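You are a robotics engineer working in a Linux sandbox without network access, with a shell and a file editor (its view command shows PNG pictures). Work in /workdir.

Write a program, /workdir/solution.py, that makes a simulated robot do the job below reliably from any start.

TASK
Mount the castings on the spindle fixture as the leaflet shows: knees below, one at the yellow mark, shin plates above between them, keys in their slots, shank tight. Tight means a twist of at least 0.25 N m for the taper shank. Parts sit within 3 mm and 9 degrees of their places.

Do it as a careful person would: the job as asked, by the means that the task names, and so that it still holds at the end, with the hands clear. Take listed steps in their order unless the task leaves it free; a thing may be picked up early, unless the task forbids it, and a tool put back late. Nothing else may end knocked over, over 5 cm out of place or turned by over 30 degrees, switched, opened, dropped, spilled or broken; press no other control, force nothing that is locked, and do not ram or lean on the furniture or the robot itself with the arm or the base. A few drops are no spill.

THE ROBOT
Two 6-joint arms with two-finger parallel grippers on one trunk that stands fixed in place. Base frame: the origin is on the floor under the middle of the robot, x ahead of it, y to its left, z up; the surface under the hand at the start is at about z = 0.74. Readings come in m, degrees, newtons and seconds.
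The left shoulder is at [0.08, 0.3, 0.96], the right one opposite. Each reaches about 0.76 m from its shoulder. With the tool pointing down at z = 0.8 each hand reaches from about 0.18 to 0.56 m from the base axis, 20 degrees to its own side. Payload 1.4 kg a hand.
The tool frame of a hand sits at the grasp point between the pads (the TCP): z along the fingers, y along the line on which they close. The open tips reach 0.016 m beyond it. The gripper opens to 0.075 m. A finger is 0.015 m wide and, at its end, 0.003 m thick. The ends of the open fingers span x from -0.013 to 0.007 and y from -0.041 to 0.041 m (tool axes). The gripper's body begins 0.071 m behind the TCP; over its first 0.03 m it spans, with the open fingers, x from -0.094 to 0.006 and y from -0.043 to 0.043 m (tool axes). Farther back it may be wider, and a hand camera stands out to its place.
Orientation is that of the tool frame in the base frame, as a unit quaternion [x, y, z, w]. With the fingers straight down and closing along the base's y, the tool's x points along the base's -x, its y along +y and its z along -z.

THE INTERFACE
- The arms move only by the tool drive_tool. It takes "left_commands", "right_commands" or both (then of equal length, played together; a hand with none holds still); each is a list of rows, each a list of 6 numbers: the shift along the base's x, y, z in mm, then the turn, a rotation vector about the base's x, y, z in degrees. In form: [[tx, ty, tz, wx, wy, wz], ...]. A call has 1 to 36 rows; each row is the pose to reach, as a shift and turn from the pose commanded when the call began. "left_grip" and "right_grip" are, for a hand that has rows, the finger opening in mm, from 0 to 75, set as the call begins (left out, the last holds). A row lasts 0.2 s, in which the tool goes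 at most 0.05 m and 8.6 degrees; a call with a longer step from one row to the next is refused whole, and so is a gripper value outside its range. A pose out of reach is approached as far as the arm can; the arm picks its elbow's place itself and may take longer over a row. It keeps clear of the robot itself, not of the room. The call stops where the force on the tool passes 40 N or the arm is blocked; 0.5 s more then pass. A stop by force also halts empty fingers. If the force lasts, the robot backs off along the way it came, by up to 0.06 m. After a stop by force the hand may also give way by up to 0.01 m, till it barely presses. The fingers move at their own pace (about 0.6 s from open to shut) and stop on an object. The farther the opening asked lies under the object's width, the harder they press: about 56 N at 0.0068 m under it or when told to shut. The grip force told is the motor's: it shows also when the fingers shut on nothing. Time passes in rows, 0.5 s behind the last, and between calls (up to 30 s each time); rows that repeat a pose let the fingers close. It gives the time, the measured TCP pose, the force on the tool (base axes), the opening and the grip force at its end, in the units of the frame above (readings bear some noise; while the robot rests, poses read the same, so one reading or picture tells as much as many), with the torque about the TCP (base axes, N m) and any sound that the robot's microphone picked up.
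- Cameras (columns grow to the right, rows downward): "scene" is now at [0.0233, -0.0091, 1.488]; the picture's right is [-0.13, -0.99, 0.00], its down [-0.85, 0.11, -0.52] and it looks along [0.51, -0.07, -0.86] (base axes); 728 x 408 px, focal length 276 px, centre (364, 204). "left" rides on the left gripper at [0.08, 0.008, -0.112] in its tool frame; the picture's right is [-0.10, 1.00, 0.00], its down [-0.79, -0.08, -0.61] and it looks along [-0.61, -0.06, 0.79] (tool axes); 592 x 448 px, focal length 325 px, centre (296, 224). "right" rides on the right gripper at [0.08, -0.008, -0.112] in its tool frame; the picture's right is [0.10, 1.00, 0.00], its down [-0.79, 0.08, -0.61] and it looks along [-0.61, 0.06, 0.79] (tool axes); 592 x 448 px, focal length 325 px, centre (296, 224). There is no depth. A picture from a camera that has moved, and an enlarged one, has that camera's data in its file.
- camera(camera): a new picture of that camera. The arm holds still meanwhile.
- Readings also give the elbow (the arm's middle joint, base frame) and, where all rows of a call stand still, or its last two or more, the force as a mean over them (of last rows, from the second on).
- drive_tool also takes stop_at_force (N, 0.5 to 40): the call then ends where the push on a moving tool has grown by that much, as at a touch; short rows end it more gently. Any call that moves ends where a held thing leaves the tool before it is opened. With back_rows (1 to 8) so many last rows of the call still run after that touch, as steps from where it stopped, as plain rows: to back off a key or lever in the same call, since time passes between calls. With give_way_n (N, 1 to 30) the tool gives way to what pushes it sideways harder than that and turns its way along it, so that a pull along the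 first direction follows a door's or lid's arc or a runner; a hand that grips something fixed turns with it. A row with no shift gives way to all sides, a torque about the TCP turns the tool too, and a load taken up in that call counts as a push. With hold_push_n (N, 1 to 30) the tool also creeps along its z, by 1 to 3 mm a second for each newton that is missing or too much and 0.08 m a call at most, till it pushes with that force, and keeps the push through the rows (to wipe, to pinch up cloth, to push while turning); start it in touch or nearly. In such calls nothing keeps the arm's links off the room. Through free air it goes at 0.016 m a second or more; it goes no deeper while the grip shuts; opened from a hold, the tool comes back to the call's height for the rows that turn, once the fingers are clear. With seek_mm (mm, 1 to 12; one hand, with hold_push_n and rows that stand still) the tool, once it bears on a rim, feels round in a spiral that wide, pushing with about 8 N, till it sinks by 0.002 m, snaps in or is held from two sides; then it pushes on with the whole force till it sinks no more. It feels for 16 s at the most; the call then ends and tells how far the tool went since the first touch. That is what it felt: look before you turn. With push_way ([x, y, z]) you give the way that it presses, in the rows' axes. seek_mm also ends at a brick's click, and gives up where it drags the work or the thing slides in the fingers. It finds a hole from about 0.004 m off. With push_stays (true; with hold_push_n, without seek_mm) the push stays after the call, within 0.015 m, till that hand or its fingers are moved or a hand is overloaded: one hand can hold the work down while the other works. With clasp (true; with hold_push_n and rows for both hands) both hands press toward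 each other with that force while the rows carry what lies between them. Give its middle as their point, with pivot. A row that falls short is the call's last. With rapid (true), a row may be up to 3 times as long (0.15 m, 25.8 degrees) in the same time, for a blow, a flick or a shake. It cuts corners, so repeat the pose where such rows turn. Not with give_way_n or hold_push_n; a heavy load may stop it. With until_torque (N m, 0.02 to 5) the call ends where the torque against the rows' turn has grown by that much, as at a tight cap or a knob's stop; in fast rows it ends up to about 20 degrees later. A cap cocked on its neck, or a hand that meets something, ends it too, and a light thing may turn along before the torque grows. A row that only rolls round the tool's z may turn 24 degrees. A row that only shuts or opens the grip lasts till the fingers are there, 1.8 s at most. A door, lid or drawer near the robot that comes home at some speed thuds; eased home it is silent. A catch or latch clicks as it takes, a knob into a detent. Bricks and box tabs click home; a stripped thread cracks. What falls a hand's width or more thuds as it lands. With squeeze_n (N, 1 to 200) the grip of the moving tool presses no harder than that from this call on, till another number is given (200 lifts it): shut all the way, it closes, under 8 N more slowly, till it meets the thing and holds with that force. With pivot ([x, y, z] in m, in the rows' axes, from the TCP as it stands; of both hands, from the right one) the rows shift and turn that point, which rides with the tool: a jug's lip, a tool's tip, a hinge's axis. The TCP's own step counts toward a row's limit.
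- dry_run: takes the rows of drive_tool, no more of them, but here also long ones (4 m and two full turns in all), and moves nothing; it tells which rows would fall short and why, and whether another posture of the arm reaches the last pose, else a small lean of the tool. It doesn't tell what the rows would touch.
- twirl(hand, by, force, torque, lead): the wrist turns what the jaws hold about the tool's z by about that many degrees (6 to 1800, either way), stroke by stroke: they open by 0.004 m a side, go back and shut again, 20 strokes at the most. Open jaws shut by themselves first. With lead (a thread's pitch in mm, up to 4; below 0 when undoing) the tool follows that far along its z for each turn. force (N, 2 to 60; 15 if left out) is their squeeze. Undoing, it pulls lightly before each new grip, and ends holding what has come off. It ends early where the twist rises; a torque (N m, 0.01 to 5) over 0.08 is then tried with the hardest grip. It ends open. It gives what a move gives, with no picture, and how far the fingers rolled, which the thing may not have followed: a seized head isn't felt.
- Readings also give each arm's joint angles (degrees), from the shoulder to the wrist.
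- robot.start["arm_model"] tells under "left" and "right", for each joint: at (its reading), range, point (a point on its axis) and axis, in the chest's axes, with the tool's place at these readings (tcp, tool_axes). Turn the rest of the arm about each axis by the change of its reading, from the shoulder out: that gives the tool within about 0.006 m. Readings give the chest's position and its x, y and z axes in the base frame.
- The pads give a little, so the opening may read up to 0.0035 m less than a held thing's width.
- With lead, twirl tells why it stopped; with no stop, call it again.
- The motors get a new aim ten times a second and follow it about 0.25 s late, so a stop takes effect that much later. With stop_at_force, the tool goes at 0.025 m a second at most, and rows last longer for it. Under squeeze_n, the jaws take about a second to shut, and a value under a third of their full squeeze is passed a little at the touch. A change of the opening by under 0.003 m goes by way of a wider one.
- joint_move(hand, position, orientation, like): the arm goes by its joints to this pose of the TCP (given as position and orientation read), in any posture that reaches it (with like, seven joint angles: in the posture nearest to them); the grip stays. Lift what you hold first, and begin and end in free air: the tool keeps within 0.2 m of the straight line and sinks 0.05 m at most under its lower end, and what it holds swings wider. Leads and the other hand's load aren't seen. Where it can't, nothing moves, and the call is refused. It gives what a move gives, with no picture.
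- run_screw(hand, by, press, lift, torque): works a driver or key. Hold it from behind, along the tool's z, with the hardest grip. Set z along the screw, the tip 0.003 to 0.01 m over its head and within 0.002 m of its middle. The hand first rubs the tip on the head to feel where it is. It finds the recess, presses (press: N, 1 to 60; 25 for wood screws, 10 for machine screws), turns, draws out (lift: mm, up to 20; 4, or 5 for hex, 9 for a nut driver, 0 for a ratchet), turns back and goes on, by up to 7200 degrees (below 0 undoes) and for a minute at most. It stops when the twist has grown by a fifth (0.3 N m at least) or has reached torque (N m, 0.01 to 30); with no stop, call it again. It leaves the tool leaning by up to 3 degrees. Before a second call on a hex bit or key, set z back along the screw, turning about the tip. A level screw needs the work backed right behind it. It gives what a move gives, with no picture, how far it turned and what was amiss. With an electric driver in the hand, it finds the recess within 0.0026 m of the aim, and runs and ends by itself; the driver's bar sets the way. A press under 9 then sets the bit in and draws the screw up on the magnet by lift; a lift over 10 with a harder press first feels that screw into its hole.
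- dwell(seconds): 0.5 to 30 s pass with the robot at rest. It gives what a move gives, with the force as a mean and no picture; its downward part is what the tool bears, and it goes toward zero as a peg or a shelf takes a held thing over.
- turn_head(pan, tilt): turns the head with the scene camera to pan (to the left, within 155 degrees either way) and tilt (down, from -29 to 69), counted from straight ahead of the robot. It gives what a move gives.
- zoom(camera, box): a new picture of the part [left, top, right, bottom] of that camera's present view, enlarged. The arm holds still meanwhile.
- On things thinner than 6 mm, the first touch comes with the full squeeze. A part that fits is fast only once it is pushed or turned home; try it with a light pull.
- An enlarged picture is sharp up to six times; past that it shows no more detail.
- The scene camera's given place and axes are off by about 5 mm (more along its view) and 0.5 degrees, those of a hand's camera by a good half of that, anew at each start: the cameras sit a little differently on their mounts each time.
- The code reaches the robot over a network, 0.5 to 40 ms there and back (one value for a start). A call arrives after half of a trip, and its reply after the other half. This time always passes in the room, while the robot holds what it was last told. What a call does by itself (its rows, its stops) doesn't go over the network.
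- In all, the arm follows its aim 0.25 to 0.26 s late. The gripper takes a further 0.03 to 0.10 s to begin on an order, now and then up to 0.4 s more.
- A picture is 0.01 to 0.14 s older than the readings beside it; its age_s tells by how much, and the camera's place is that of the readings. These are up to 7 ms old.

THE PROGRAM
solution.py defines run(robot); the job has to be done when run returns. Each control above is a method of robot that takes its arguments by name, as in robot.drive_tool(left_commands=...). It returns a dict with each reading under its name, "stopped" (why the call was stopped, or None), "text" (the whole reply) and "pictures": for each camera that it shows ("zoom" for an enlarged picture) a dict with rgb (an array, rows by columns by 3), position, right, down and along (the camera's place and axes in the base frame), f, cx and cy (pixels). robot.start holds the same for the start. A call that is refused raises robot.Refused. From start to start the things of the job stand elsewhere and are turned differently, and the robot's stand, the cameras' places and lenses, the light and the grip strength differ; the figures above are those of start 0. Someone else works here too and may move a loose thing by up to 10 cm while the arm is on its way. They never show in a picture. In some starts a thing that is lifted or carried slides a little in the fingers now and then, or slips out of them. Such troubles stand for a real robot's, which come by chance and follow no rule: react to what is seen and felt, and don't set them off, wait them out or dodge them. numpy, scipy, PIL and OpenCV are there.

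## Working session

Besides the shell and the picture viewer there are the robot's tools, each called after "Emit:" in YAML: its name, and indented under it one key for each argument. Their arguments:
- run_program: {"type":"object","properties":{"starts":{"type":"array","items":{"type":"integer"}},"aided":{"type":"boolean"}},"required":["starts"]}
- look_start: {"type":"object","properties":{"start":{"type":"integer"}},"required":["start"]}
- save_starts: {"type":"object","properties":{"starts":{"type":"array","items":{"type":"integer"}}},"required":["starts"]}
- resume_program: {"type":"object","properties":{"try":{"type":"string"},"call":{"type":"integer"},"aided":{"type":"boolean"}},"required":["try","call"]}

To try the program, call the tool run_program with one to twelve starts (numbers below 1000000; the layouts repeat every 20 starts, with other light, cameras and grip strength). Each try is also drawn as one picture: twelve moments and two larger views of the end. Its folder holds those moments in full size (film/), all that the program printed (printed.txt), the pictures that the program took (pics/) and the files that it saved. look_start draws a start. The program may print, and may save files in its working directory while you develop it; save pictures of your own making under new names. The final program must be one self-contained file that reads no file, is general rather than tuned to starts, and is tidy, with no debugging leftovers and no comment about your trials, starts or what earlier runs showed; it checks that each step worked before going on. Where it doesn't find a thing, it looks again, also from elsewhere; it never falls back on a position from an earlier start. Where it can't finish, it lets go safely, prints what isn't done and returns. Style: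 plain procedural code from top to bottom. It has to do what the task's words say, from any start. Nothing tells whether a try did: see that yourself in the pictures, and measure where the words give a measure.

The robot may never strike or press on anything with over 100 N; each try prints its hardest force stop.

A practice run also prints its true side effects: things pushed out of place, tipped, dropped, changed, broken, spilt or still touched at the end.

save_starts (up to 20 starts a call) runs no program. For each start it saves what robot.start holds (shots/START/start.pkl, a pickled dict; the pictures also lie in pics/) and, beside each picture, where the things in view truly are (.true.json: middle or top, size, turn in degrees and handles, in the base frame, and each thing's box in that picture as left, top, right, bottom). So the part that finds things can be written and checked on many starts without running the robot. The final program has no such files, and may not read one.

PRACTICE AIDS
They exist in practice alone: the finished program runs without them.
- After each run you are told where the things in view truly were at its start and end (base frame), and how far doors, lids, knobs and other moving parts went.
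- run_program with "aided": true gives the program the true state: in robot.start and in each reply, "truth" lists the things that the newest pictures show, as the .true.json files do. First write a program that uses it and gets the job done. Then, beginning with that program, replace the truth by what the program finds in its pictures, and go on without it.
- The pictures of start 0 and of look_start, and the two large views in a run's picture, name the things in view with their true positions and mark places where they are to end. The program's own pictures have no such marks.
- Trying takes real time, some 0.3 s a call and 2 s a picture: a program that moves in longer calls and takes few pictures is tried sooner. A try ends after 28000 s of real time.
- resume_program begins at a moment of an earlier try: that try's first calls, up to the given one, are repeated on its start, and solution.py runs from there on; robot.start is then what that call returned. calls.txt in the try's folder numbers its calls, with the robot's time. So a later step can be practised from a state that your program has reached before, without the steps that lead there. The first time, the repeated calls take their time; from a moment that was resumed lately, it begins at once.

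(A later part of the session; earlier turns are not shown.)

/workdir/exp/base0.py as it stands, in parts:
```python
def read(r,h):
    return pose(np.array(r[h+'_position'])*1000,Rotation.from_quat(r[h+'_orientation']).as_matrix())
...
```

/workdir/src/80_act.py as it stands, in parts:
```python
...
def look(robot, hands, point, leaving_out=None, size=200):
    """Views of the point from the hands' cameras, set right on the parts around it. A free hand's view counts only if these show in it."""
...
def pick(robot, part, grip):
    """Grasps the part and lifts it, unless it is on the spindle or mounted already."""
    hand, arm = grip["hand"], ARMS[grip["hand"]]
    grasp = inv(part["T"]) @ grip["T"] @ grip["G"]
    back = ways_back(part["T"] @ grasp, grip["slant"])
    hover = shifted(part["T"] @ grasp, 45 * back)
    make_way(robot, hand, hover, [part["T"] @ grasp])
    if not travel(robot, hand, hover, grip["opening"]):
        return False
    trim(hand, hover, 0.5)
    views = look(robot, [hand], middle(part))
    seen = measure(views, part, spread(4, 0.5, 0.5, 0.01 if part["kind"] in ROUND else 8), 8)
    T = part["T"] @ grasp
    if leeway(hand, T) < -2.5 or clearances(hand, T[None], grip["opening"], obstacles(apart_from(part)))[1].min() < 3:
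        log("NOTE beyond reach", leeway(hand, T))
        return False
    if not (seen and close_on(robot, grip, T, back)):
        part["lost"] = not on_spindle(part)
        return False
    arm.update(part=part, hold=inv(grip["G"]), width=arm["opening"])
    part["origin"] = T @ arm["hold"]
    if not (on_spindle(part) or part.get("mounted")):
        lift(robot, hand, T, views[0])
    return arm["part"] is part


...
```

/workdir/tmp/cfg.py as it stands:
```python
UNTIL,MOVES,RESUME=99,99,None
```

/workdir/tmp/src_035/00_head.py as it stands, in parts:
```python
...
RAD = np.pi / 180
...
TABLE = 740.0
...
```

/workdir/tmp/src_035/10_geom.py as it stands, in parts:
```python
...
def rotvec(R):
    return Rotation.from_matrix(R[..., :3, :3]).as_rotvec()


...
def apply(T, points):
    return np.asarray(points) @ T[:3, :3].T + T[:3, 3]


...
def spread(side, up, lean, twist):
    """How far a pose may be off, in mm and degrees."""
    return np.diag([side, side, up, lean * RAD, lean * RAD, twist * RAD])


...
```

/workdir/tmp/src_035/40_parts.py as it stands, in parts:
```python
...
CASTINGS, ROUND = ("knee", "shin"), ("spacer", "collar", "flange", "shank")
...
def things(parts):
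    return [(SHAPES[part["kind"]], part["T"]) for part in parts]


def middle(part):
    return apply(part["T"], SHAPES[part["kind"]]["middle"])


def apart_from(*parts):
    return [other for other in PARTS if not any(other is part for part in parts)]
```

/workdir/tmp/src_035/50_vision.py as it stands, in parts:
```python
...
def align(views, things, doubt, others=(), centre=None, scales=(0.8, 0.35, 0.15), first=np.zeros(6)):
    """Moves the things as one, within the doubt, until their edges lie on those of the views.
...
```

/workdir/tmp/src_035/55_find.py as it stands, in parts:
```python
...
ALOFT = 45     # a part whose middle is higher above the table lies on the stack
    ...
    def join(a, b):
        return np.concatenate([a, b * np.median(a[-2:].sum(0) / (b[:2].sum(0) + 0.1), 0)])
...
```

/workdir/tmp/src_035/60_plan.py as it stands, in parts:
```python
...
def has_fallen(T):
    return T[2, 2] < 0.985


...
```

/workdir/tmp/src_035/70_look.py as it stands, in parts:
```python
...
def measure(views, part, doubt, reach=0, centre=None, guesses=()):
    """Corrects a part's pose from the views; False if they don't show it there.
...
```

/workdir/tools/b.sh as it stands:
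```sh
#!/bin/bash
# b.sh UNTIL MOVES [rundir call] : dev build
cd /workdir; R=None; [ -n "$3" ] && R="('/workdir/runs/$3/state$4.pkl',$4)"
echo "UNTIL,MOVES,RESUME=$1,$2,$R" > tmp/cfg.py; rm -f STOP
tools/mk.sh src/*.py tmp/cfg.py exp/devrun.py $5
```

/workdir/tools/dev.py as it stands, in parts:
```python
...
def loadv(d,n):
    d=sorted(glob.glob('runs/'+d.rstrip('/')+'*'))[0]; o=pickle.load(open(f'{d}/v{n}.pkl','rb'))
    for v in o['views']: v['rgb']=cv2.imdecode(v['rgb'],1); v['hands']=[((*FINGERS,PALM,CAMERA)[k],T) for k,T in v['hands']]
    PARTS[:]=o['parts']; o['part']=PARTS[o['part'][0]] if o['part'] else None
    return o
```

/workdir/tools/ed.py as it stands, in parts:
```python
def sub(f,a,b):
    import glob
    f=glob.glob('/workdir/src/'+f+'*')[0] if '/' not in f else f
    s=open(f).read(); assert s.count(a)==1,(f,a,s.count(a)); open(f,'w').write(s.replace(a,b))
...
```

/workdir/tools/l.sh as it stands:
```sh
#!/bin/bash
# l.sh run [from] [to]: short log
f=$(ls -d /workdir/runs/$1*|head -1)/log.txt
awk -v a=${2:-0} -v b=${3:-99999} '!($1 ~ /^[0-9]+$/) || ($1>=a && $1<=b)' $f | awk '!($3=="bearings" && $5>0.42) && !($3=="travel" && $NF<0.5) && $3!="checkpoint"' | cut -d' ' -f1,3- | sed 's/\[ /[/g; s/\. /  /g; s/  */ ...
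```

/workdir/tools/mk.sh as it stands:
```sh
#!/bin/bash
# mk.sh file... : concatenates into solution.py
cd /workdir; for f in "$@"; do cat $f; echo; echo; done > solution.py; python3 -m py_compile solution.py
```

```bash
cd /workdir; grep -n "#6[3-9]\b\|#7[0-2]\b" runs/035_start121/log.txt | cut -c1-160; n=$(grep "#66$" runs/035_start121/log.txt | cut -d' ' -f1); tools/l.sh 035_start121 $((n-45)) $((n+50)); cat tools/dev.py | head -40
```

```text
494:400 774 measure bush 0.65 [ 1.4 1. -0.2] [ 0.5 0.4 -0.9] #63
495:400 774 measure shin 0.55 [ 1.1 -1. 1.4] [-0.3 0.4 1.5] #64
507:409 784 measure shin 0.65 [1.6 0.2 0.5] [ 1. -0.4 -1.1] #65
514:411 788 measure shin 0.52 [-11.2 6.8 -0.6] [-0.6 -0.6 -7.8] #66
525:422 804 measure bush 0.63 [ 0. -0.1 -0.1] [-0.2 0. 0.7] #67
526:422 804 measure shin 0.34 [ 2.2 -7.3 -1.1] [-21. -4.4 1.6] #68
536:429 823 measure bush 0.68 [ 0.1 -0.1 0. ] [ 0.4 -0.3 1.3] #69
537:429 823 measure shin 0.4 [ 9.5 -3.7 2.5] [7.7 2.6 5.1] #70
550:441 847 measure shin 0.63 [-0.8 0.1 0.1] [ 1. -0.4 1.1] #71
558:444 855 measure shin 0.69 [-0.5 -1.2 0.7] [ 0.5 -0.5 -0.9] #72
366 width 18.8 19.0 [1 0.4 -0.4]
367 lifted bush [0.9 -0.2 1.3] [1.3 1.9 3 0.4 -0.5 -0.2]
368 watch left 2.94 8.9
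372 measure deck 0.64 [-0 -0 0.1] [0.1 -0.2 -0.1] #58
372 measure bush 0.71 [-1 -0.4 1.7] [-0.3 1.1 0.3] #59
372 off [-0.9 -1.8 23.4 -0.7 1.3 0.3] [-0.2 1.8 3.6 0.2 -0.3 -0.2]
373 settled [-0.4 -0.5 15.8 -0.5 0.2 -0.4]
374 down 9.7 [0.8 1.6 14.2 -0 -0.5 -0.4]
375 eased [-3.2 -1.7 1.7 -1.3 1.2 0.3]
380 deck 0.56 -0.32 -0.67
380 deck 0.55 0.34 0.33
380 measure bush 0.66 [-2 -1.3 0.5] [-0.8 0 -0.4] #60
380 way round bush 206.96 119.91
380 PLACED bush [-2.1 -1.6 0.5] [-0.9 0 -0.4]
388 survey [] #61
388 MOVE 12 shin l stop 3.31 36.8 [539.3 449.4 770.7] tilt 15.47
390 measure shin 0.71 [-0 -0.3 0.2] [0.3 -0.1 0.5] #62
391 pick off [0.1 -1.4 -1.1]
392 width 34.0 36.8 [-0.5 -1.9 -1.7]
393 lifted shin [0.4 -1.2 0.7] [0.1 -0.4 1.7 0.1 0.2 -0.1]
394 tray 0.61 0.74
395 watch right 3.27 9.7
400 deck 0.59 0.51 0.84
400 deck 0.6 0.56 1.4
400 measure bush 0.65 [1.4 1 -0.2] [0.5 0.4 -0.9] #63
400 measure shin 0.55 [1.1 -1 1.4] [-0.3 0.4 1.5] #64
400 off [3.3 -1 27.5 -0.1 -0.4 0.7] [1.2 0.4 -0.1 0.2 -0.4 0.1]
401 settled [0.7 1 19.1 0.3 -0.4 0.1]
402 down 12.7 [0.6 0.6 12.1 0.2 -0.4 -0.2]
403 down 6.1 [0.9 1 3.9 0.6 -0.2 -0.2]
404 down -2.5 [1 0.6 -0.3 0.4 -0.4 -0.3]
409 deck 0.53 0.39 -0.44
409 deck 0.62 -0.59 0.92
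409 measure shin 0.65 [1.6 0.2 0.5] [1 -0.4 -1.1] #65
409 PLACED shin [1.7 0.6 0.5] [1 -0.4 -1.1]
409 MOVE 12 shin l goal 0.48 36.8 [466.9 111 902.1] tilt 69.57
411 measure shin 0.52 [-11.2 6.8 -0.6] [-0.6 -0.6 -7.8] #66
415 pick off [-1 -0.8 -0.3]
416 width 34.7 36.8 [-1.9 -1.3 -0.8]
417 lifted shin [-0.9 -1.6 -1.7] [-0.3 -1 1.2 -0.1 0.1 0.1]
418 watch right 3.56 5.53
422 measure bush 0.63 [0 -0.1 -0.1] [-0.2 0 0.7] #67
422 measure shin 0.34 [2.2 -7.3 -1.1] [-21 -4.4 1.6] #68
422 off [0.6 1 31.7 0.5 0.7 -0.7] [-0.1 0.1 2.1 -0.1 -0.2 0.2]
423 NOTE aside True 0.0
425 watch right 2.68 9.7
429 measure bush 0.68 [0.1 -0.1 0 ] [0.4 -0.3 1.3] #69
429 measure shin 0.4 [9.5 -3.7 2.5] [7.7 2.6 5.1] #70
429 off [8.5 0.3 27.7 7.7 2.9 4.3] [1.3 -1.5 2.2 -0.2 -0.1 -0 ]
429 NOTE swung [-6.6 6.1 3.3] 8.02 24.37
432 settled [0.9 1.7 20.5 0.1 -0.3 0.3]
433 down 12.7 [3 -0.6 18 -0.2 -1.4 -0.1]
434 eased [-7.5 2.6 2.5 1.2 2.8 -0.2]
435 down -2.5 [4.4 1.3 7.5 -0.4 -1.9 0.7]
436 eased [-2.7 2.8 0.9 0.7 1.1 0.3]
441 deck 0.49 0.65 0.17
441 measure shin 0.63 [-0.8 0.1 0.1] [1 -0.4 1.1] #71
441 PLACED shin [-0.6 0.5 0.1] [1 -0.4 1.1]
441 NOTE failed
441 MOVE 12 shin r goal 0.98 59.0 [464.9 110.9 901.8] tilt 55.44
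444 measure shin 0.69 [-0.5 -1.2 0.7] [0.5 -0.5 -0.9] #72
446 pick off [-0 -0.2 -1.2]
447 width 58.1 59.0 [0.1 0.1 -1.6]
448 lifted shin [-0.6 -0.7 1.7] [0.5 -1.4 1.8 0.3 -0.2 -0 ]
449 watch left 2.96 11.0
453 deck 0.51 -0.38 -0.04
453 measure bush 0.62 [-0.2 -0.4 0.4] [-0.3 -0.3 -0.5] #73
453 measure shin 0.52 [0.2 -0.3 1.4] [0 -0.7 -2.8] #74
453 off [1.5 0.8 31.5 0.1 0.2 -2.2] [0.8 0.2 2 0.3 -0.3 -0 ]
455 settled [0.2 0.1 26.2 0.1 0 0.3]
456 down 18.8 [0.8 -1 18.1 0.1 -0.2 0.2]
457 down 12.11 [0.4 -1.5 9.1 -0.3 0.3 0.3]
458 down 2 [1.1 -1.3 1.6 -0 0 0.3]
import os
os.environ['OPENBLAS_NUM_THREADS']='1'
import glob,pickle,sys,os,time
os.chdir('/workdir')
for f in sorted(glob.glob('src/*.py')): exec(compile(open(f).read(),f,'exec'))
np.set_printoptions(precision=2,suppress=True,linewidth=170)
def rundir(n): return glob.glob(f'runs/{n:03d}_*')[0] if isinstance(n,int) else glob.glob('runs/%03d_start%d'%n)[0]
def loadlog(n):
    d=rundir(n); f=open(d+'/log.pkl','rb'); L=[]
    try:
        while 1: L.append(pickle.load(f))
    except Exception: pass
    files=sorted([x for x in glob.glob(d+'/pics/*.png')],key=lambda x:int(os.path.basename(x).split('_')[0]))
    first=int(os.path.basename(files[0]).split('_')[0]) if L[0][3]['pictures'] else -1
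    for k,p in L[0][3]['pictures'].items(): p['file']=d+f'/pics/{first:03d}_{k}.png'
    files=[x for x in files if int(os.path.basename(x).split('_')[0])!=first]
    for e in L[1:]:
        for k,p in e[3]['pictures'].items(): p['file']=files.pop(0) if files else None
    return L
def mkview(p):
    return dict(rgb=cv2.imread(p['file'])[:,:,::-1].copy() if 'rgb' not in p else p['rgb'],f=p['f'],centre=np.array([p['cx'],p['cy']])-0.5,levels={},hands=[],
       T=pose(np.array(p['position'])*1000,Rotation.from_matrix(np.array([p['right'],p['down'],p['along']]).T).as_matrix()))
def rd(r,h): return pose(np.array(r[h+'_position'])*1000,Rotation.from_quat(r[h+'_orientation']).as_matrix())
def views(n):
    V={}
    for k,name,kw,r,dt in loadlog(n):
        if 'left_position' in r: state=r; hist=(hist if k else [])+[r]
        for c,p in r['pictures'].items():
            v=mkview(p); v['reply']=r; v['state']=state; v['hist']=hist; v['call']=k; v['cam']=kw.get('camera',c); i=int(os.path.basename(p['file']).split('_')[0]); V[i if k else c]=v
    return V
def draw(v,things,others=(),crop=None,size=440,col=(0,255,0),text=None):
    P,W=outline(v,things,others,3000); px=project(v,P); im=v['rgb'][:,:,::-1]
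    if crop and len(px):
        c=(px.min(0)+px.max(0))/2; h=(px.max(0)-px.min(0)).max()/2*crop; s=size/2/h
        im=cv2.warpAffine(im,np.array([[s,0,size/2-s*c[0]],[0,s,size/2-s*c[1]]]),(size,size),flags=cv2.INTER_CUBIC); px=(px-c)*s+size/2
    im=im.copy()
    for u,w in px.round().astype(int):
        if 0<=w<im.shape[0] and 0<=u<im.shape[1]: im[w,u]=col
    if text: cv2.putText(im,text,(3,14),0,0.5,(0,255,255),1)
    return im
```

```bash
cd /workdir; cat tools/v.py; timeout 100 python3 tools/v.py 035_start121 65,66 2.0 420 | head
```

```text
# v.py run n[,n..] [crop] [size]: overlays (green = measured part, red = before, cyan = others)
exec(open('/workdir/tools/dev.py').read())
crop=float(sys.argv[3]) if len(sys.argv)>3 else 0; size=int(sys.argv[4]) if len(sys.argv)>4 else 400; ims=[]
if os.path.exists('tmp/a.png'): os.remove('tmp/a.png')
for n in sys.argv[2].split(','):
    o=loadv(sys.argv[1],n); p=o['part']
    for v in o['views']:
        im=v['rgb'][:,:,::-1].copy(); M=np.array([[1.,0,0],[0,1,0]])
        if crop and p:
            q=project(v,apply(p['T'],SHAPES[p['kind']]['corners'])); c=(q.min(0)+q.max(0))/2; s=size/crop/(q.max(0)-q.min(0)).max(); M=np.array([[s,0,size/2-s*c[0]],[0,s,size/2-s*c[1]]])
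            im=cv2.warpAffine(im,M,(size,size),flags=cv2.INTER_CUBIC)
        rest=things(apart_from(p)); me=moved(o['D'],things([p])) if p else []
        for th,ot,col in ((rest,me+v['hands'],(255,255,0)),(v['hands'],rest+me,(255,0,255)),(me,rest+v['hands'],(0,255,0))):
            if th and len(sys.argv)<6:
                for u,w in (project(v,outline(v,th,ot,6000)[0])@M[:,:2].T+M[:,2]).round().astype(int):
                    if 0<=w<im.shape[0] and 0<=u<im.shape[1]: im[w,u]=col
        cv2.putText(im,n,(3,14),0,0.5,(0,255,255),1); ims.append(im)
sheet(ims,4 if crop else 2)
```

View /workdir/tmp/a.png

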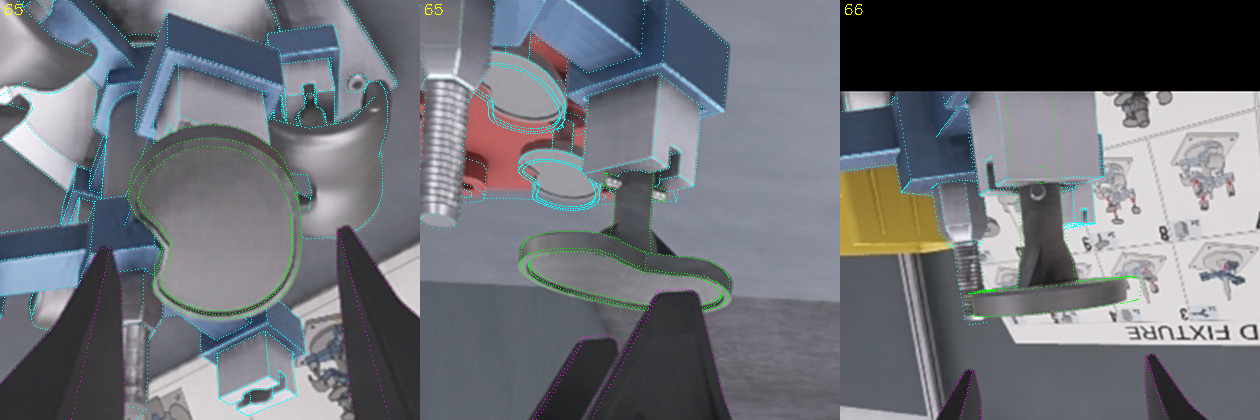

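```bash
cd /workdir; sed -n 40,80p tools/dev.py; grep -n "ALOFT\|^def spread" -A1 src/*.py | head -30; cat > tmp/t50.py <<'E'
exec(open('/workdir/tools/dev.py').read())
import re
def log(*a,**k): pass
for d in sorted(glob.glob('runs/035_*')):
    L=open(d+'/log.txt').read().split('\n'); last=None
    for l in L:
        if ' measure ' in l: last=l
        if ' pick off ' in l and last:
            n=last.split('#')[1]; o=loadv(os.path.basename(d),n); p=o['part']; last=None
            if p and len(o['views'])==1 and middle(p)[2]>TABLE+ALOFT:
                T=p['T'].copy(); out=[]
                for s,r in ((4,8),(1,0),(0.6,0)):
                    p['T']=T.copy(); m=middle(p)
                    D,share,_=align(o['views'],things([p]),spread(s,0.5,0.5,8),things(apart_from(p)),None,(1.2,0.6,0.3,0.3))
                    out.append('%.2f %s %.1f'%(share,(apply(D,m)-m).round(1),rotvec(D)[2]/RAD))
                print(os.path.basename(d),n,p['kind'],(apply(o['D'],m)-m).round(1),' | '.join(out))
E
timeout 300 python3 -u tmp/t50.py | head -40
```

```text
    return im
def sheet(ims,cols,out='tmp/a.png'):
    H=max(i.shape[0] for i in ims);W=max(i.shape[1] for i in ims);cols=min(cols,len(ims));rows=(len(ims)+cols-1)//cols
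    M=np.zeros((rows*H,cols*W,3),np.uint8)
    for k,i in enumerate(ims): M[(k//cols)*H:(k//cols)*H+i.shape[0],(k%cols)*W:(k%cols)*W+i.shape[1]]=i
    cv2.imwrite(out,M)
def back(v,px,z):
    d=v['T'][:3,:3]@np.r_[(np.array(px)-v['centre'])/v['f'],1]; o=v['T'][:3,3]; return o+d*(z-o[2])/d[2]
def mosaic(n):
    V=views(n); T=[V[i] for i in V if isinstance(i,int)][1:7]
    return dict(T[0],rgb=np.vstack([np.hstack([t['rgb'] for t in T[k:k+3]]) for k in (0,3)]),levels={}),T
SURV=[(9,s) for s in range(12)]+[(10,s) for s in (13,15,16,17)]
def mosaic(n):
    V=views(n); return stitched([V[i] for i in V if isinstance(i,int)][1:7])
def yaw(T): return np.arctan2(T[1,0],T[0,0])/RAD
def desc(p): return '(%.0f,%.0f,%.0f y%.0f t%.0f)%.2f'%(*middle(p),yaw(p['T']),np.arccos(min(p['T'][2,2],1))/RAD,p.get('score',0))
cv2.setNumThreads(1)
VERB=[0]
def log(*a,**k):
    if VERB[0]: print(*[round(x,2) if isinstance(x,float) else x for x in a])
def loadv(d,n):
    d=sorted(glob.glob('runs/'+d.rstrip('/')+'*'))[0]; o=pickle.load(open(f'{d}/v{n}.pkl','rb'))
    for v in o['views']: v['rgb']=cv2.imdecode(v['rgb'],1); v['hands']=[((*FINGERS,PALM,CAMERA)[k],T) for k,T in v['hands']]
    PARTS[:]=o['parts']; o['part']=PARTS[o['part'][0]] if o['part'] else None
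    return o
src/10_geom.py:50:def spread(side, up, lean, twist):
src/10_geom.py-51-    """How far a pose may be off, in mm and degrees."""
--
src/55_find.py:3:ALOFT = 45     # a part whose middle is higher above the table lies on the stack
src/55_find.py-4-
--
src/55_find.py:137:    large, aloft, fits = shape["radius"] > 60, places[0][2] > TABLE + ALOFT, []
src/55_find.py-138-    coarse = [reduced(view, level_for(view, places[0], 2.6 if large else 1.3)) for view in views]
--
src/70_look.py:243:            views = close_views(robot, spot, 2 * SHAPES[kind]["radius"] + (170 if spot[2] > TABLE + ALOFT else 90))
src/70_look.py-244-            part = max((matches(views, kind, [spot], PARTS, attitudes(kind, fallen))[0] for fallen in (False, True)), key=lambda fit: fit["score"])
035_start120 32 knee [ 0.4 -0.6  0.4] 0.58 [ 0.4 -0.7  0.4] -0.9 | 0.59 [ 0.4 -0.6  0.3] -0.8 | 0.59 [ 0.4 -0.5  0.2] -0.8
035_start120 37 knee [-0.7  1.8 -1. ] 0.60 [-0.3  2.  -1. ] 1.1 | 0.61 [-0.8  1.7 -1. ] 1.0 | 0.61 [-0.9  1.6 -0.9] 1.0
035_start120 45 knee [-0.5 -2.4  0.4] 0.60 [-0.5 -2.5  0.4] -0.5 | 0.59 [-0.2 -1.8  0.4] -0.5 | 0.59 [ 0.2 -1.1  0.3] -0.4
035_start120 84 shin [-0.6 -0.   0.8] 0.68 [-0.6  0.   0.8] 0.1 | 0.68 [-0.5  0.1  0.7] 0.1 | 0.68 [-0.4  0.2  0.6] 0.0
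035_start121 23 knee [-1.   3.1 -0.6] 0.53 [-1.   3.  -0.5] 0.5 | 0.53 [-0.5  2.2 -0.5] 0.5 | 0.54 [ 0.3  1.  -0.9] -0.3
035_start121 31 knee [-1.   0.2  0.2] 0.53 [-0.8  0.2  0.3] 0.5 | 0.54 [-0.6  0.3  0.3] 0.4 | 0.53 [-0.5  0.2  0.3] 0.3
035_start121 66 shin [-11.2   6.8  -0.6] 0.47 [-11.3   6.6  -0.5] -9.6 | 0.61 [-1.3  0.4  0.1] 8.6 | 0.60 [-0.7  0.   0. ] 9.8
035_start121 72 shin [-0.5 -1.2  0.7] 0.69 [-0.5 -1.2  0.7] -0.9 | 0.69 [-0.3 -0.8  0.5] -0.9 | 0.68 [-0.1 -0.4  0.4] -0.8
035_start122 28 knee [ 1.8 -1.   1.1] 0.56 [ 1.6 -0.9  1.2] -2.4 | 0.56 [ 1.  -0.6  1.3] -2.3 | 0.55 [ 0.4 -0.2  1.2] -2.5
035_start122 36 knee [-2.5 -2.3  1.2] 0.58 [-2.6 -2.3  1.1] 0.1 | 0.58 [-1.5 -1.6  0.8] 0.2 | 0.56 [-0.  -0.8  0.4] 1.7
035_start122 78 shin [-0.  -1.4  1. ] 0.73 [-0.  -1.4  1. ] -1.1 | 0.73 [-0.1 -1.   0.8] -1.1 | 0.73 [-0.1 -0.6  0.6] -1.0
035_start124 88 shin [-0.4  0.1  0.6] 0.68 [-0.4  0.1  0.6] 0.1 | 0.68 [-0.4  0.1  0.6] 0.1 | 0.68 [-0.3  0.   0.5] 0.1
035_start125 72 shin [ 0.5 -0.6  0.6] 0.68 [ 0.6 -0.6  0.6] -0.9 | 0.68 [ 0.5 -0.5  0.5] -0.9 | 0.68 [ 0.5 -0.4  0.4] -0.8
035_start130 23 knee [-1.9 -0.2  0.4] 0.52 [-1.5 -0.1  0.5] -1.0 | 0.52 [-1.3 -0.1  0.6] -1.2 | 0.54 [-0.6  0.1  1. ] -1.8
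035_start130 38 knee [-0.4  0.3  0.5] 0.59 [-0.5  0.3  0.5] -3.4 | 0.59 [0.1 0.3 0.4] -3.4 | 0.59 [0.1 0.3 0.4] -3.4
035_start130 77 shin [-0.7 -0.3  1.2] 0.69 [-0.7 -0.3  1.2] -0.9 | 0.70 [-0.5 -0.2  1.1] -0.9 | 0.70 [-0.4 -0.1  1. ] -0.9
035_start131 23 knee [-2.7 -0.   0. ] 0.52 [-2.9 -0.  -0. ] 0.4 | 0.53 [-1.5 -0.2  0.2] 1.4 | 0.54 [-0.8 -0.2  0.2] 1.7
035_start131 31 knee [-1.3  2.8 -1.9] 0.49 [-2.4  1.7  0.6] -5.0 | 0.51 [-1.3  1.6  0.5] -2.1 | 0.45 [-0.9  0.7  0. ] -6.3
035_start131 35 knee [ 0.   0.  -0.1] 0.55 [-0.   0.  -0.1] -1.2 | 0.54 [-0.2  0.  -0. ] -1.2 | 0.55 [-0.2  0.  -0.1] -1.2
035_start131 83 shin [-1.9  1.   0.8] 0.69 [-2.   1.   0.8] -1.8 | 0.69 [-1.6  0.8  0.5] -1.8 | 0.68 [-1.1  0.6  0.1] -1.5
035_start133 25 knee [-1.1  1.6  0.8] 0.51 [-1.1  1.5  0.8] -0.3 | 0.51 [-0.7  0.8  0.7] -0.5 | 0.51 [-0.3  0.3  0.7] -0.8
035_start133 33 knee [-0.7 -0.1  0.1] 0.51 [-0.7 -0.1  0.1] -0.7 | 0.51 [-0.4 -0.1  0.1] -0.6 | 0.50 [-0.2 -0.1  0.1] -0.6
035_start133 74 shin [-0.6 -1.6  0.8] 0.66 [-0.6 -1.6  0.8] -0.9 | 0.66 [-0.3 -1.1  0.6] -0.7 | 0.67 [-0.1 -0.7  0.4] -0.7
035_start135 28 knee [-1.1  1.5  1.3] 0.62 [-0.8  1.1  1.1] 0.0 | 0.61 [-0.6  0.7  0.8] 0.1 | 0.62 [-0.4  0.5  0.7] 0.1
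035_start135 36 knee [-0.7  0.2  0.4] 0.51 [-0.8  0.2  0.4] 0.4 | 0.51 [-0.6  0.1  0.5] 0.5 | 0.51 [-0.4  0.1  0.5] 0.5
035_start135 80 shin [-0.9 -1.2  0.7] 0.67 [-0.9 -1.2  0.7] -0.3 | 0.67 [-0.7 -0.8  0.4] -0.3 | 0.67 [-0.5 -0.5  0.2] -0.3
035_start136 29 knee [-0.5 -0.6  0.1] 0.45 [-0.2 -0.5  0.1] -0.4 | 0.45 [-0.5 -0.8  0.1] -0.5 | 0.44 [-0.3 -0.6 -0. ] -0.6
035_start136 41 knee [ 0.9 -0.4 -0.5] 0.52 [-0.   1.1 -0.9] -4.7 | 0.50 [ 0.1  0.7 -0.6] -4.9 | 0.50 [ 0.   0.5 -0.5] -4.9
```

```bash
cd /workdir; grep -h " MOVE .* shank " runs/035_start12[0-2]/log.txt | cut -c1-120 | head -5; cat tools/ed.py; cat src/60_plan.py
```

```text
630 1210 MOVE 17 shank r goal 0.01 41.4 [ 343.9 -379.8 764.4] tilt 30.0
560 1028 MOVE 17 shank l goal 0.0 41.4 [ 329.3 -113.7 764.4] tilt 35.0
633 1182 MOVE 17 shank r goal 0.0 41.4 [ 408.4 -496.6 764.5] tilt 35.0
def sub(f,a,b):
    import glob
    f=glob.glob('/workdir/src/'+f+'*')[0] if '/' not in f else f
    s=open(f).read(); assert s.count(a)==1,(f,a,s.count(a)); open(f,'w').write(s.replace(a,b))
def fn(f,name,new):
    "replace (or append) a top-level function"
    import glob,re
    f=glob.glob('/workdir/src/'+f+'*')[0]
    s=open(f).read(); m=re.search(r'^(@.*\n)?def '+name+r'\(.*?(?=\n\n\n|\n*\Z)',s,re.S|re.M) if 0 else re.search(r'^def '+name+r'\(.*?(?=\n\n\n|\n*\Z)',s,re.S|re.M)
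    s=s[:m.start()]+new.strip('\n')+s[m.end():] if m else s.rstrip('\n')+'\n\n\n'+new.strip('\n')+'\n'
    open(f,'w').write(re.sub(r'\n{4,}','\n\n\n',s))
# ---------------------------------------------------------------- choosing grasps, and stops on the way to change them

def frames_at(ways, *points, roll=0):
    """Frames at points of a part: the fingers close along their y, and the tool may lean about it."""
    return [turn(Z, way, point) @ turn(X, roll) for point in points for way in ways]


# Ways to hold a part: the frames, their x and z on the pads, the part's width there, the height that the fingers stay above,
# a cost, and by how many degrees the closing fingers can turn the part into the hold. Some serve only to take up a fallen part.
HOLDS = dict(
    deck=[(frames_at((0, 180), (33, 0, 6)), (0, 11), 17.8, 1.5, 0, 0), (frames_at((0, 180), (67, 0, 7)), (0, 10), 33, 1.5, 1.5, 0)],
    bush=[*((frames_at([way], z * Z), pad, width, floor, cost, 12) for way, width in ((0, 24), (90, 19)) for z, pad, floor, cost in
            ((26, (-1, 7), 17.5, 0), (30, (0, 12), 24, 4), (25, (0, 17), None, 3), (8, (0, 11), None, 2))),
          (frames_at((38, 142), 26 * Z), (-1, 7), 30.6, 17.5, 5, 0), (frames_at((38, 142), 30 * Z), (0, 10), 30.6, 23, 8, 0)],
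    knee=[(frames_at((0, 180), 44 * Z), (-3, 13), 50.6, None, 0, 34), (frames_at((0, 180), 42 * Z), (-3, 21), 50.6, None, 3, 24),
          (frames_at((0, 180), 42 * Z), (10, 16), 50.6, None, 4, 34), (frames_at((90, 270), 42 * Z), (-8, -10), 48, None, 1, 24)],
    shin=[(frames_at((0, 180), (1.5, 0, 42)), (-3, 4), 59, None, 0, 0), (frames_at((90, 270), (-1, 0, 42)), (-9, -12), 36.8, None, 0, 0)],
    spacer=[(frames_at([0], 50 * Z), (-2, 4), 28, None, 0, 0), (frames_at([0], 45 * Z), (0, 9), 28, None, 1, 0)],
    collar=[(frames_at([0], 11 * Z), (0, 9), 42, 4, 0, 0)],
    flange=[(frames_at([0], 4 * Z), (3, 13), 54, 1.5, 0, 0)],
    shank=[(frames_at([0], 10 * Z), (1, 10), 41.4, 5, 0, 0)])
STEM_HOLDS = [(frames_at((90, 270), 8 * Z), (0, 9), 10, None, 1, 12), (frames_at(range(0, 360, 45), 5 * Z), (0, 9.5), 10, None, 2, 12)]
FALLEN_HOLDS = dict(
    deck=[(frames_at([0], (38, 0, 6.8), roll=roll), (0, 8), 13.5, None, 4, 0) for roll in (90, -90)],
    bush=[(frames_at([0], (6, 0, 17), roll=roll), (0, 9), 34, None, 4, 12) for roll in (90, -90)],
    knee=[*STEM_HOLDS, (frames_at((0, 180), (-20, 0, 45), (0, 0, 59), (21, 0, 45)), (-1, 7), 50.6, None, 2, 12),
          (frames_at((90, 270), (-21, -18, 38), (-21, 18, 38)), (0, 9), 5.6, None, 4, 0)],
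    shin=[*STEM_HOLDS, (frames_at(range(0, 360, 90), 7 * Z), (0, 13), 10, None, 3, 12),
          *((frames_at([0], (0, -22, 42), (0, 22, 42), (-13, -11, 42), (-13, 11, 42), (10, -16, 42), (10, 16, 42), roll=roll),
             (0, 10), 4.3, None, 3, 12) for roll in (90, -90))],
    spacer=[(frames_at([0], 32.5 * Z, 58 * Z), (0, 10), 28, None, 3, 0)],
    collar=[(frames_at([0], (-15, 0, 11), roll=90), (0, 9), 22, None, 3, 0)],
    flange=[(frames_at([0], (-19, 0, 5.5), roll=90), (0, 9), 11, None, 3, 0)],
    shank=[(frames_at([0], 40 * Z), (0, 10), 34, None, 4, 0), *((frames_at([0], (-14.5, 0, 25), roll=roll), (0, 9), 50, None, 4, 0) for roll in (90, -90))])
APPROACHES = [(0, 0), (0, 3), *((twist, 0) for twist in (-12, 12, -24, 24, -34, 34))]     # each a twist and a slant
STOP_COST, HANDOVER_COST = 3.0, 7.0


@functools.cache
def grasps(kind):
    """Tool poses, in the part's axes, in which both pads bear well on the part and the fingers have room.

    With each come the width, the cost, the greatest twist, and whether it serves an upright part."""
    tree, found = cKDTree(SHAPES[kind]["skin"]), []
    for k, (frames, (x, z), width, floor, cost, twist) in enumerate(HOLDS[kind] + FALLEN_HOLDS[kind]):
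        tools, upright = [], k < len(HOLDS[kind])
        leans = [*range(-170, -20, 10), *range(-20, 60, 5), 57.5, *range(60, 181, 10)] if upright else range(0, 360, 15)
        for frame, lean in itertools.product(frames, leans):
            G = frame @ turn(Y, 180 - lean) @ pose((-x, 0, -z))
            raised = floor is not None and -45 < lean < 70
            tools.append(shifted(G, Z * max(floor - apply(G, FINGER_POINTS)[:, 2].min(), 0)) if raised else G)
        finger, pad = np.concatenate([FINGERS[0]["skin"] + Y * (width / 2 + room) for room in (3.5, 8)]), PAD_CORE + Y * (width / 2 - 0.3)
        rooms, *pads = (tree.query(placed(np.array(tools), points), distance_upper_bound=3)[0]
                        for points in (np.r_[finger, finger * (1, -1, 1), BODY_PROBES[1]], pad, pad * (1, -1, 1)))
        bearing = np.sum(np.less(pads, 1.3), 2).min(0)
        found += [(G, width, cost, twist, upright) for G in np.array(tools)[(rooms.min(1) > 2) & (bearing > np.median(bearing) / 3)]]
    return tuple(map(np.array, zip(*found)))


def has_fallen(T):
    return T[2, 2] < 0.985


def ways_back(tools, slant):
    """The directions from which tools come to their grasps: from above, but along the fingers' faces; with a slant also from behind."""
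    closing, ahead = tools[..., :3, 1], tools[..., :3, 2]
    return unit(Z - closing * closing[..., 2:] - ahead * (abs(closing[..., 2:]) + np.asarray(slant)[..., None]))


def opening_for(width, twist=0):
    return np.minimum(width + 16 + 0.7 * twist, 75)


def shortfall(value, scant, ample):
    """A cost that is 0 for an ample value and 1 for a scant one, and soon grows without bound below that."""
    lack = np.maximum((ample - value) / (ample - scant), 0)
    return np.where(lack > 1.2, np.inf, lack ** 2 + 20 * np.maximum(lack - 1, 0))


def stroke_costs(hand, tools, openings, rise, tree, backs=Z):
    """How awkward it is to go straight to each of the tool poses from so far back; infinite where it can't be done."""
    stages = np.tile(tools, (int(rise / 40) + 2, 1, 1, 1))
    stages[..., :3, 3] += np.linspace(0, rise, len(stages))[:, None, None] * backs
    q, room = posture(hand, tools), np.minimum(leeway(hand, tools), leeway(hand, stages[-1]))
    costs = 4 * shortfall(room, 0, 12) + 0.3 * (q[:, 4] - np.pi / 2) ** 2 + 0.1 * q[:, 5] ** 2
    tight = np.where(placed(tools, BODY_POINTS[::8])[..., 2].min(1) < TABLE, np.inf, 0)
    for stage in stages:
        k = np.flatnonzero(np.isfinite(costs + tight))
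        fingers, body = clearances(hand, stage[k], openings[k], tree)
        tight[k] = np.maximum(tight[k], 2 * shortfall(fingers, 2.5, 7) + 4 * shortfall(body, 6, 20))
    return costs + tight


def access(kind, site, tree, approaches=APPROACHES[:1]):
    """For each hand and grasp at a site: the least cost, the pose of the part to grasp it as, the opening and the slant.

    A part that stands free may be grasped askew by a twist: the closing fingers turn it."""
    G, widths, _, most, upright = grasps(kind)
    centre, (twists, slants) = apply(site["T"], SHAPES[kind]["middle"]), np.repeat(approaches, len(symmetries(kind)), 0).T[..., None]
    poses = np.concatenate([about(centre, np.r_[0, 0, 0, 0, 0, a * RAD]) @ site["T"] @ symmetries(kind) for a, _ in approaches])
    tools, openings, lying = poses[:, None] @ G, opening_for(widths, abs(twists)), all(map(has_fallen, poses))
    allowed = (abs(twists) <= most) & (upright & (slants == 0) | lying)
    if lying:
        tree = cKDTree(np.r_[tree.data, apply(site["T"], SHAPES[kind]["skin"])], balanced_tree=False)
    costs, backs = np.tile(np.where(allowed, abs(twists) / 4 + slants / 2, np.inf), (2, 1, 1)), ways_back(tools, slants)[allowed]
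    costs[:, allowed] += [stroke_costs(hand, tools[allowed], openings[allowed], site["rise"], tree, backs) for hand in HANDS]
    best = costs.argmin(1)
    return costs.min(1), poses[best], openings[best, np.arange(len(G))], slants[best, 0]


def site_on(support, offset, rims, rise, play=7.5):
    """A place for a part on or in another.

    It comes down from the height rise, may catch at the heights of the rims, and may end askew by so many degrees of play."""
    return dict(T=support["T"] @ offset, support=support, rims=rims, rise=rise, play=play)


def free_places(part, tree):
    """Places on the table with room for the part, the handiest first."""
    need, ahead = SHAPES[part["kind"]]["radius"] + 15, PARTS[0]["T"][0, 3]
    points = grid(300, 20) + (ahead - 120, 0, TABLE)
    points = points[(points[:, 0] > ahead - 160) & (points[:, 0] < ahead + 40)]
    room = np.minimum(tree.query(points + 8 * Z)[0], need + 40)
    merit, places = np.where(room > need, 3 * room - abs(points[:, 1]) - points[:, 0], -np.inf), []
    while len(places) < 3 and np.isfinite(merit.max()):
        places.append(points[merit.argmax()])
        merit[norm(points - places[-1]) < 70] = -np.inf
    return places


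def on_table(T):
    return dict(T=T, support=None, rims=[0], rise=45, play=15)


def table_stops(part, tree):
    turns = range(0, 360 if part["kind"] in CASTINGS else 180, 45)
    return [on_table(turn(Z, a, place)) for place in free_places(part, tree) for a in turns]


def stops(part, tree):
    """Sites where the part can be left upright in order to grasp it anew."""
    if part["kind"] not in CASTINGS:
        return table_stops(part, tree)
    others = [other for other in apart_from(part) if not other.get("lost")]
    holes = [(other, cup, CUP_DEPTH) for other in others if other["kind"] == "tray" for cup in CUPS]
    holes += [(other, (0, 0, 17.3), 16.7) for other in others if other["kind"] == "bush" and other.get("mounted")]
    taken = [middle(other) for other in others if other["kind"] in CASTINGS]
    free = [hole for hole in holes if all(norm(point - apply(hole[0]["T"], hole[1]) - 25 * Z) > 58 for point in taken)]
    return [site_on(support, turn(Z, a, point), [depth], 45, 15) for support, point, depth in free
            for a in range(0, 360, 30) if a % 180 or support["kind"] == "tray"]


def handovers(kind, held):
    """The costs of each hand's grasps if the part comes from the other hand, with that hand's grasp and the part's pose."""
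    G, widths, *_ = grasps(kind)
    poses = [pose((350, 0, 1040), R) for R in Rotation.random(150, 0).as_matrix()]
    reach, approach = (np.array([[4 * shortfall(leeway(hand, T @ G @ pose(-back * Z)), 5, 20) for T in poses] for hand in HANDS]) for back in (0, 110))
    takers = placed(G, np.concatenate([finger_points(opening_for(widths)), np.tile(BODY_POINTS, (len(G), 1, 1))], 1))
    costs, ways = np.full(held.shape, np.inf), {}
    for giver, g in zip(*np.nonzero(held < held.min() + 3)):
        apart = np.full(len(G), np.inf)
        k = np.flatnonzero(G[:, :3, 2] @ G[g, :3, 2] < -0.15)
        giving = cKDTree(apply(G[g], hand_points(opening_for(widths[g]))))
        apart[k] = 3 * shortfall(giving.query(takers[k], distance_upper_bound=20)[0].min(1), 5, 20)
        total = held[giver, g] + reach[giver, :, g, None] + np.maximum(reach, approach)[1 - giver] + apart
        for j in np.flatnonzero(total.min(0) < costs[1 - giver]):
            costs[1 - giver, j], ways[1 - giver, j] = total[:, j].min(), (g, poses[total[:, j].argmin()])
    return costs + HANDOVER_COST, ways


def next_move(part, goals, direct):
    """The first move of the cheapest way to bring the part to one of the goals, or None."""
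    kind, tree = part["kind"], obstacles(apart_from(part))
    G, widths, grasp_costs, *_ = grasps(kind)
    grasp_costs = np.tile(grasp_costs.astype(float), (2, 1))
    for hand, failed in SHUNNED:
        grasp_costs[HANDS.index(hand)] += 2 * (norm(rotvec(G @ inv(failed))) < 22 * RAD)
    held, starts, openings, slants = access(kind, on_table(part["T"]), tree, APPROACHES[:-2 if direct else None])
    if not (goals and np.isfinite(held).any()):
        return None
    options, holds = [(*access(kind, goal, tree)[:2], goal) for goal in goals], [(held + grasp_costs, None)]
    if not direct:
        between = [(*access(kind, site, tree)[:2], site) for site in stops(part, tree)]
        for _ in range(3):
            onward = np.min([costs for costs, _, _ in options], 0) + grasp_costs
            options[len(goals):] = [(costs + STOP_COST + (costs + onward).min(), poses, site) for costs, poses, site in between]
    onward = np.array([costs for costs, _, _ in options])
    while not direct and len(holds) < 3 and holds[-1][0].min() + HANDOVER_COST + 3 < min((costs + onward).min() for costs, _ in holds):
        costs, ways = handovers(kind, holds[-1][0])
        holds.append((costs + grasp_costs, ways))
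    total = np.array([costs + onward for costs, _ in holds])
    if not np.isfinite(total).any():
        return None
    count, k, h, g = np.unravel_index(total.argmin(), total.shape)
    move = dict(cost=total.min(), part=part, site=options[k][2], end=options[k][1][h, g], placer=HANDS[h], grips=[])
    for _, ways in holds[count::-1]:
        before, T = ways[h, g] if ways else (None, starts[h, g])
        opening = opening_for(widths[g]) if ways else openings[h, g]
        move["grips"].insert(0, dict(hand=HANDS[h], G=G[g], T=T, width=widths[g], opening=opening, slant=slants[h, g]))
        h, g = 1 - h, before
    return move


def on_spindle(part):
    return norm(apply(inv(PARTS[0]["T"]), middle(part))[:2]) < 9


def urgency(part):
    """1 if the part stands so near the fixture that the stack will be in the way, 2 if it also stands behind it, else 0."""
    x, y, _ = part["T"][:3, 3] - PARTS[0]["T"][:3, 3]
    return (np.hypot(x - np.clip(x, 0, 80), y) < 110 + SHAPES[part["kind"]]["radius"]) * (1 + (x > 20))


def clearing_move(part):
    """A move that takes a neighbour away from a part that can't be grasped for it, or None."""
    near = [each for each in apart_from(part) if not each.get("mounted") and each["kind"] not in ("tray", "knee")]
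    near = sorted(near, key=lambda each: norm(middle(each) - middle(part)))[:4]
    for group in itertools.chain(*(itertools.combinations(near, count) for count in (0, 1, 2, 3))):
        if access(part["kind"], on_table(part["T"]), obstacles(apart_from(part, *group)), APPROACHES)[0].min() < 8:
            sites = table_stops(group[0], obstacles(PARTS)) if group else []
            sites = [site for site in sites if norm(site["T"][:3, 3] - middle(part)) > 130]
            return next_move(group[0], sites, True) if sites else None
    return None


def best_move(kind, goal):
    """The cheapest next move of a loose part towards the goal.

    One that blocks the goal or has fallen on the stack goes first, then those that the growing stack would shut in."""
    loose = [part for part in PARTS if part["kind"] == kind and not part.get("mounted")]
    loose = [part for part in loose if norm(middle(part)[:2] - goal["T"][:2, 3]) < 25] or [
        part for part in loose if has_fallen(part["T"]) and norm(middle(part)[:2] - PARTS[0]["T"][:2, 3]) < 100] or loose
    moves = []
    for level, direct in itertools.product((2, 1, 0), (True, False)):
        moves += filter(None, [next_move(part, [goal], direct or on_spindle(part)) for part in loose if urgency(part) == level])
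        if any(move["cost"] < (STOP_COST + 2 if direct else 6 + 6 * level) for move in moves):
            break
    return min(moves or filter(None, map(clearing_move, loose)), key=lambda move: move["cost"], default=None)
```

```bash
cd /workdir; python3 - <<'E'
exec(open('tools/ed.py').read())
sub('80','''    views = look(robot, [hand], middle(part))
    seen = measure(views, part, spread(4, 0.5, 0.5, 0.01 if part["kind"] in ROUND else 8), 8)
''','''    views = look(robot, [hand], middle(part))
    shift, reach = (1, 0) if middle(part)[2] > TABLE + ALOFT and not has_fallen(part["T"]) else (4, 8)
    seen = measure(views, part, spread(shift, 0.5, 0.5, 0.01 if part["kind"] in ROUND else 8), reach)
''')
E
cat > tmp/force.py <<'E'
_deck_turn=deck_turn; _forced=set()
def deck_turn(views,deck,leaving_out=None):
    a=_deck_turn(views,deck,leaving_out)
    if leaving_out is None and id(deck) not in _forced and abs(a)>0.5:
        _forced.add(id(deck)); return 2.0
    return a
E
tools/b.sh 99 99 "" "" tmp/force.py; cp -r src tmp/src_036
```

```text
(no output)
```

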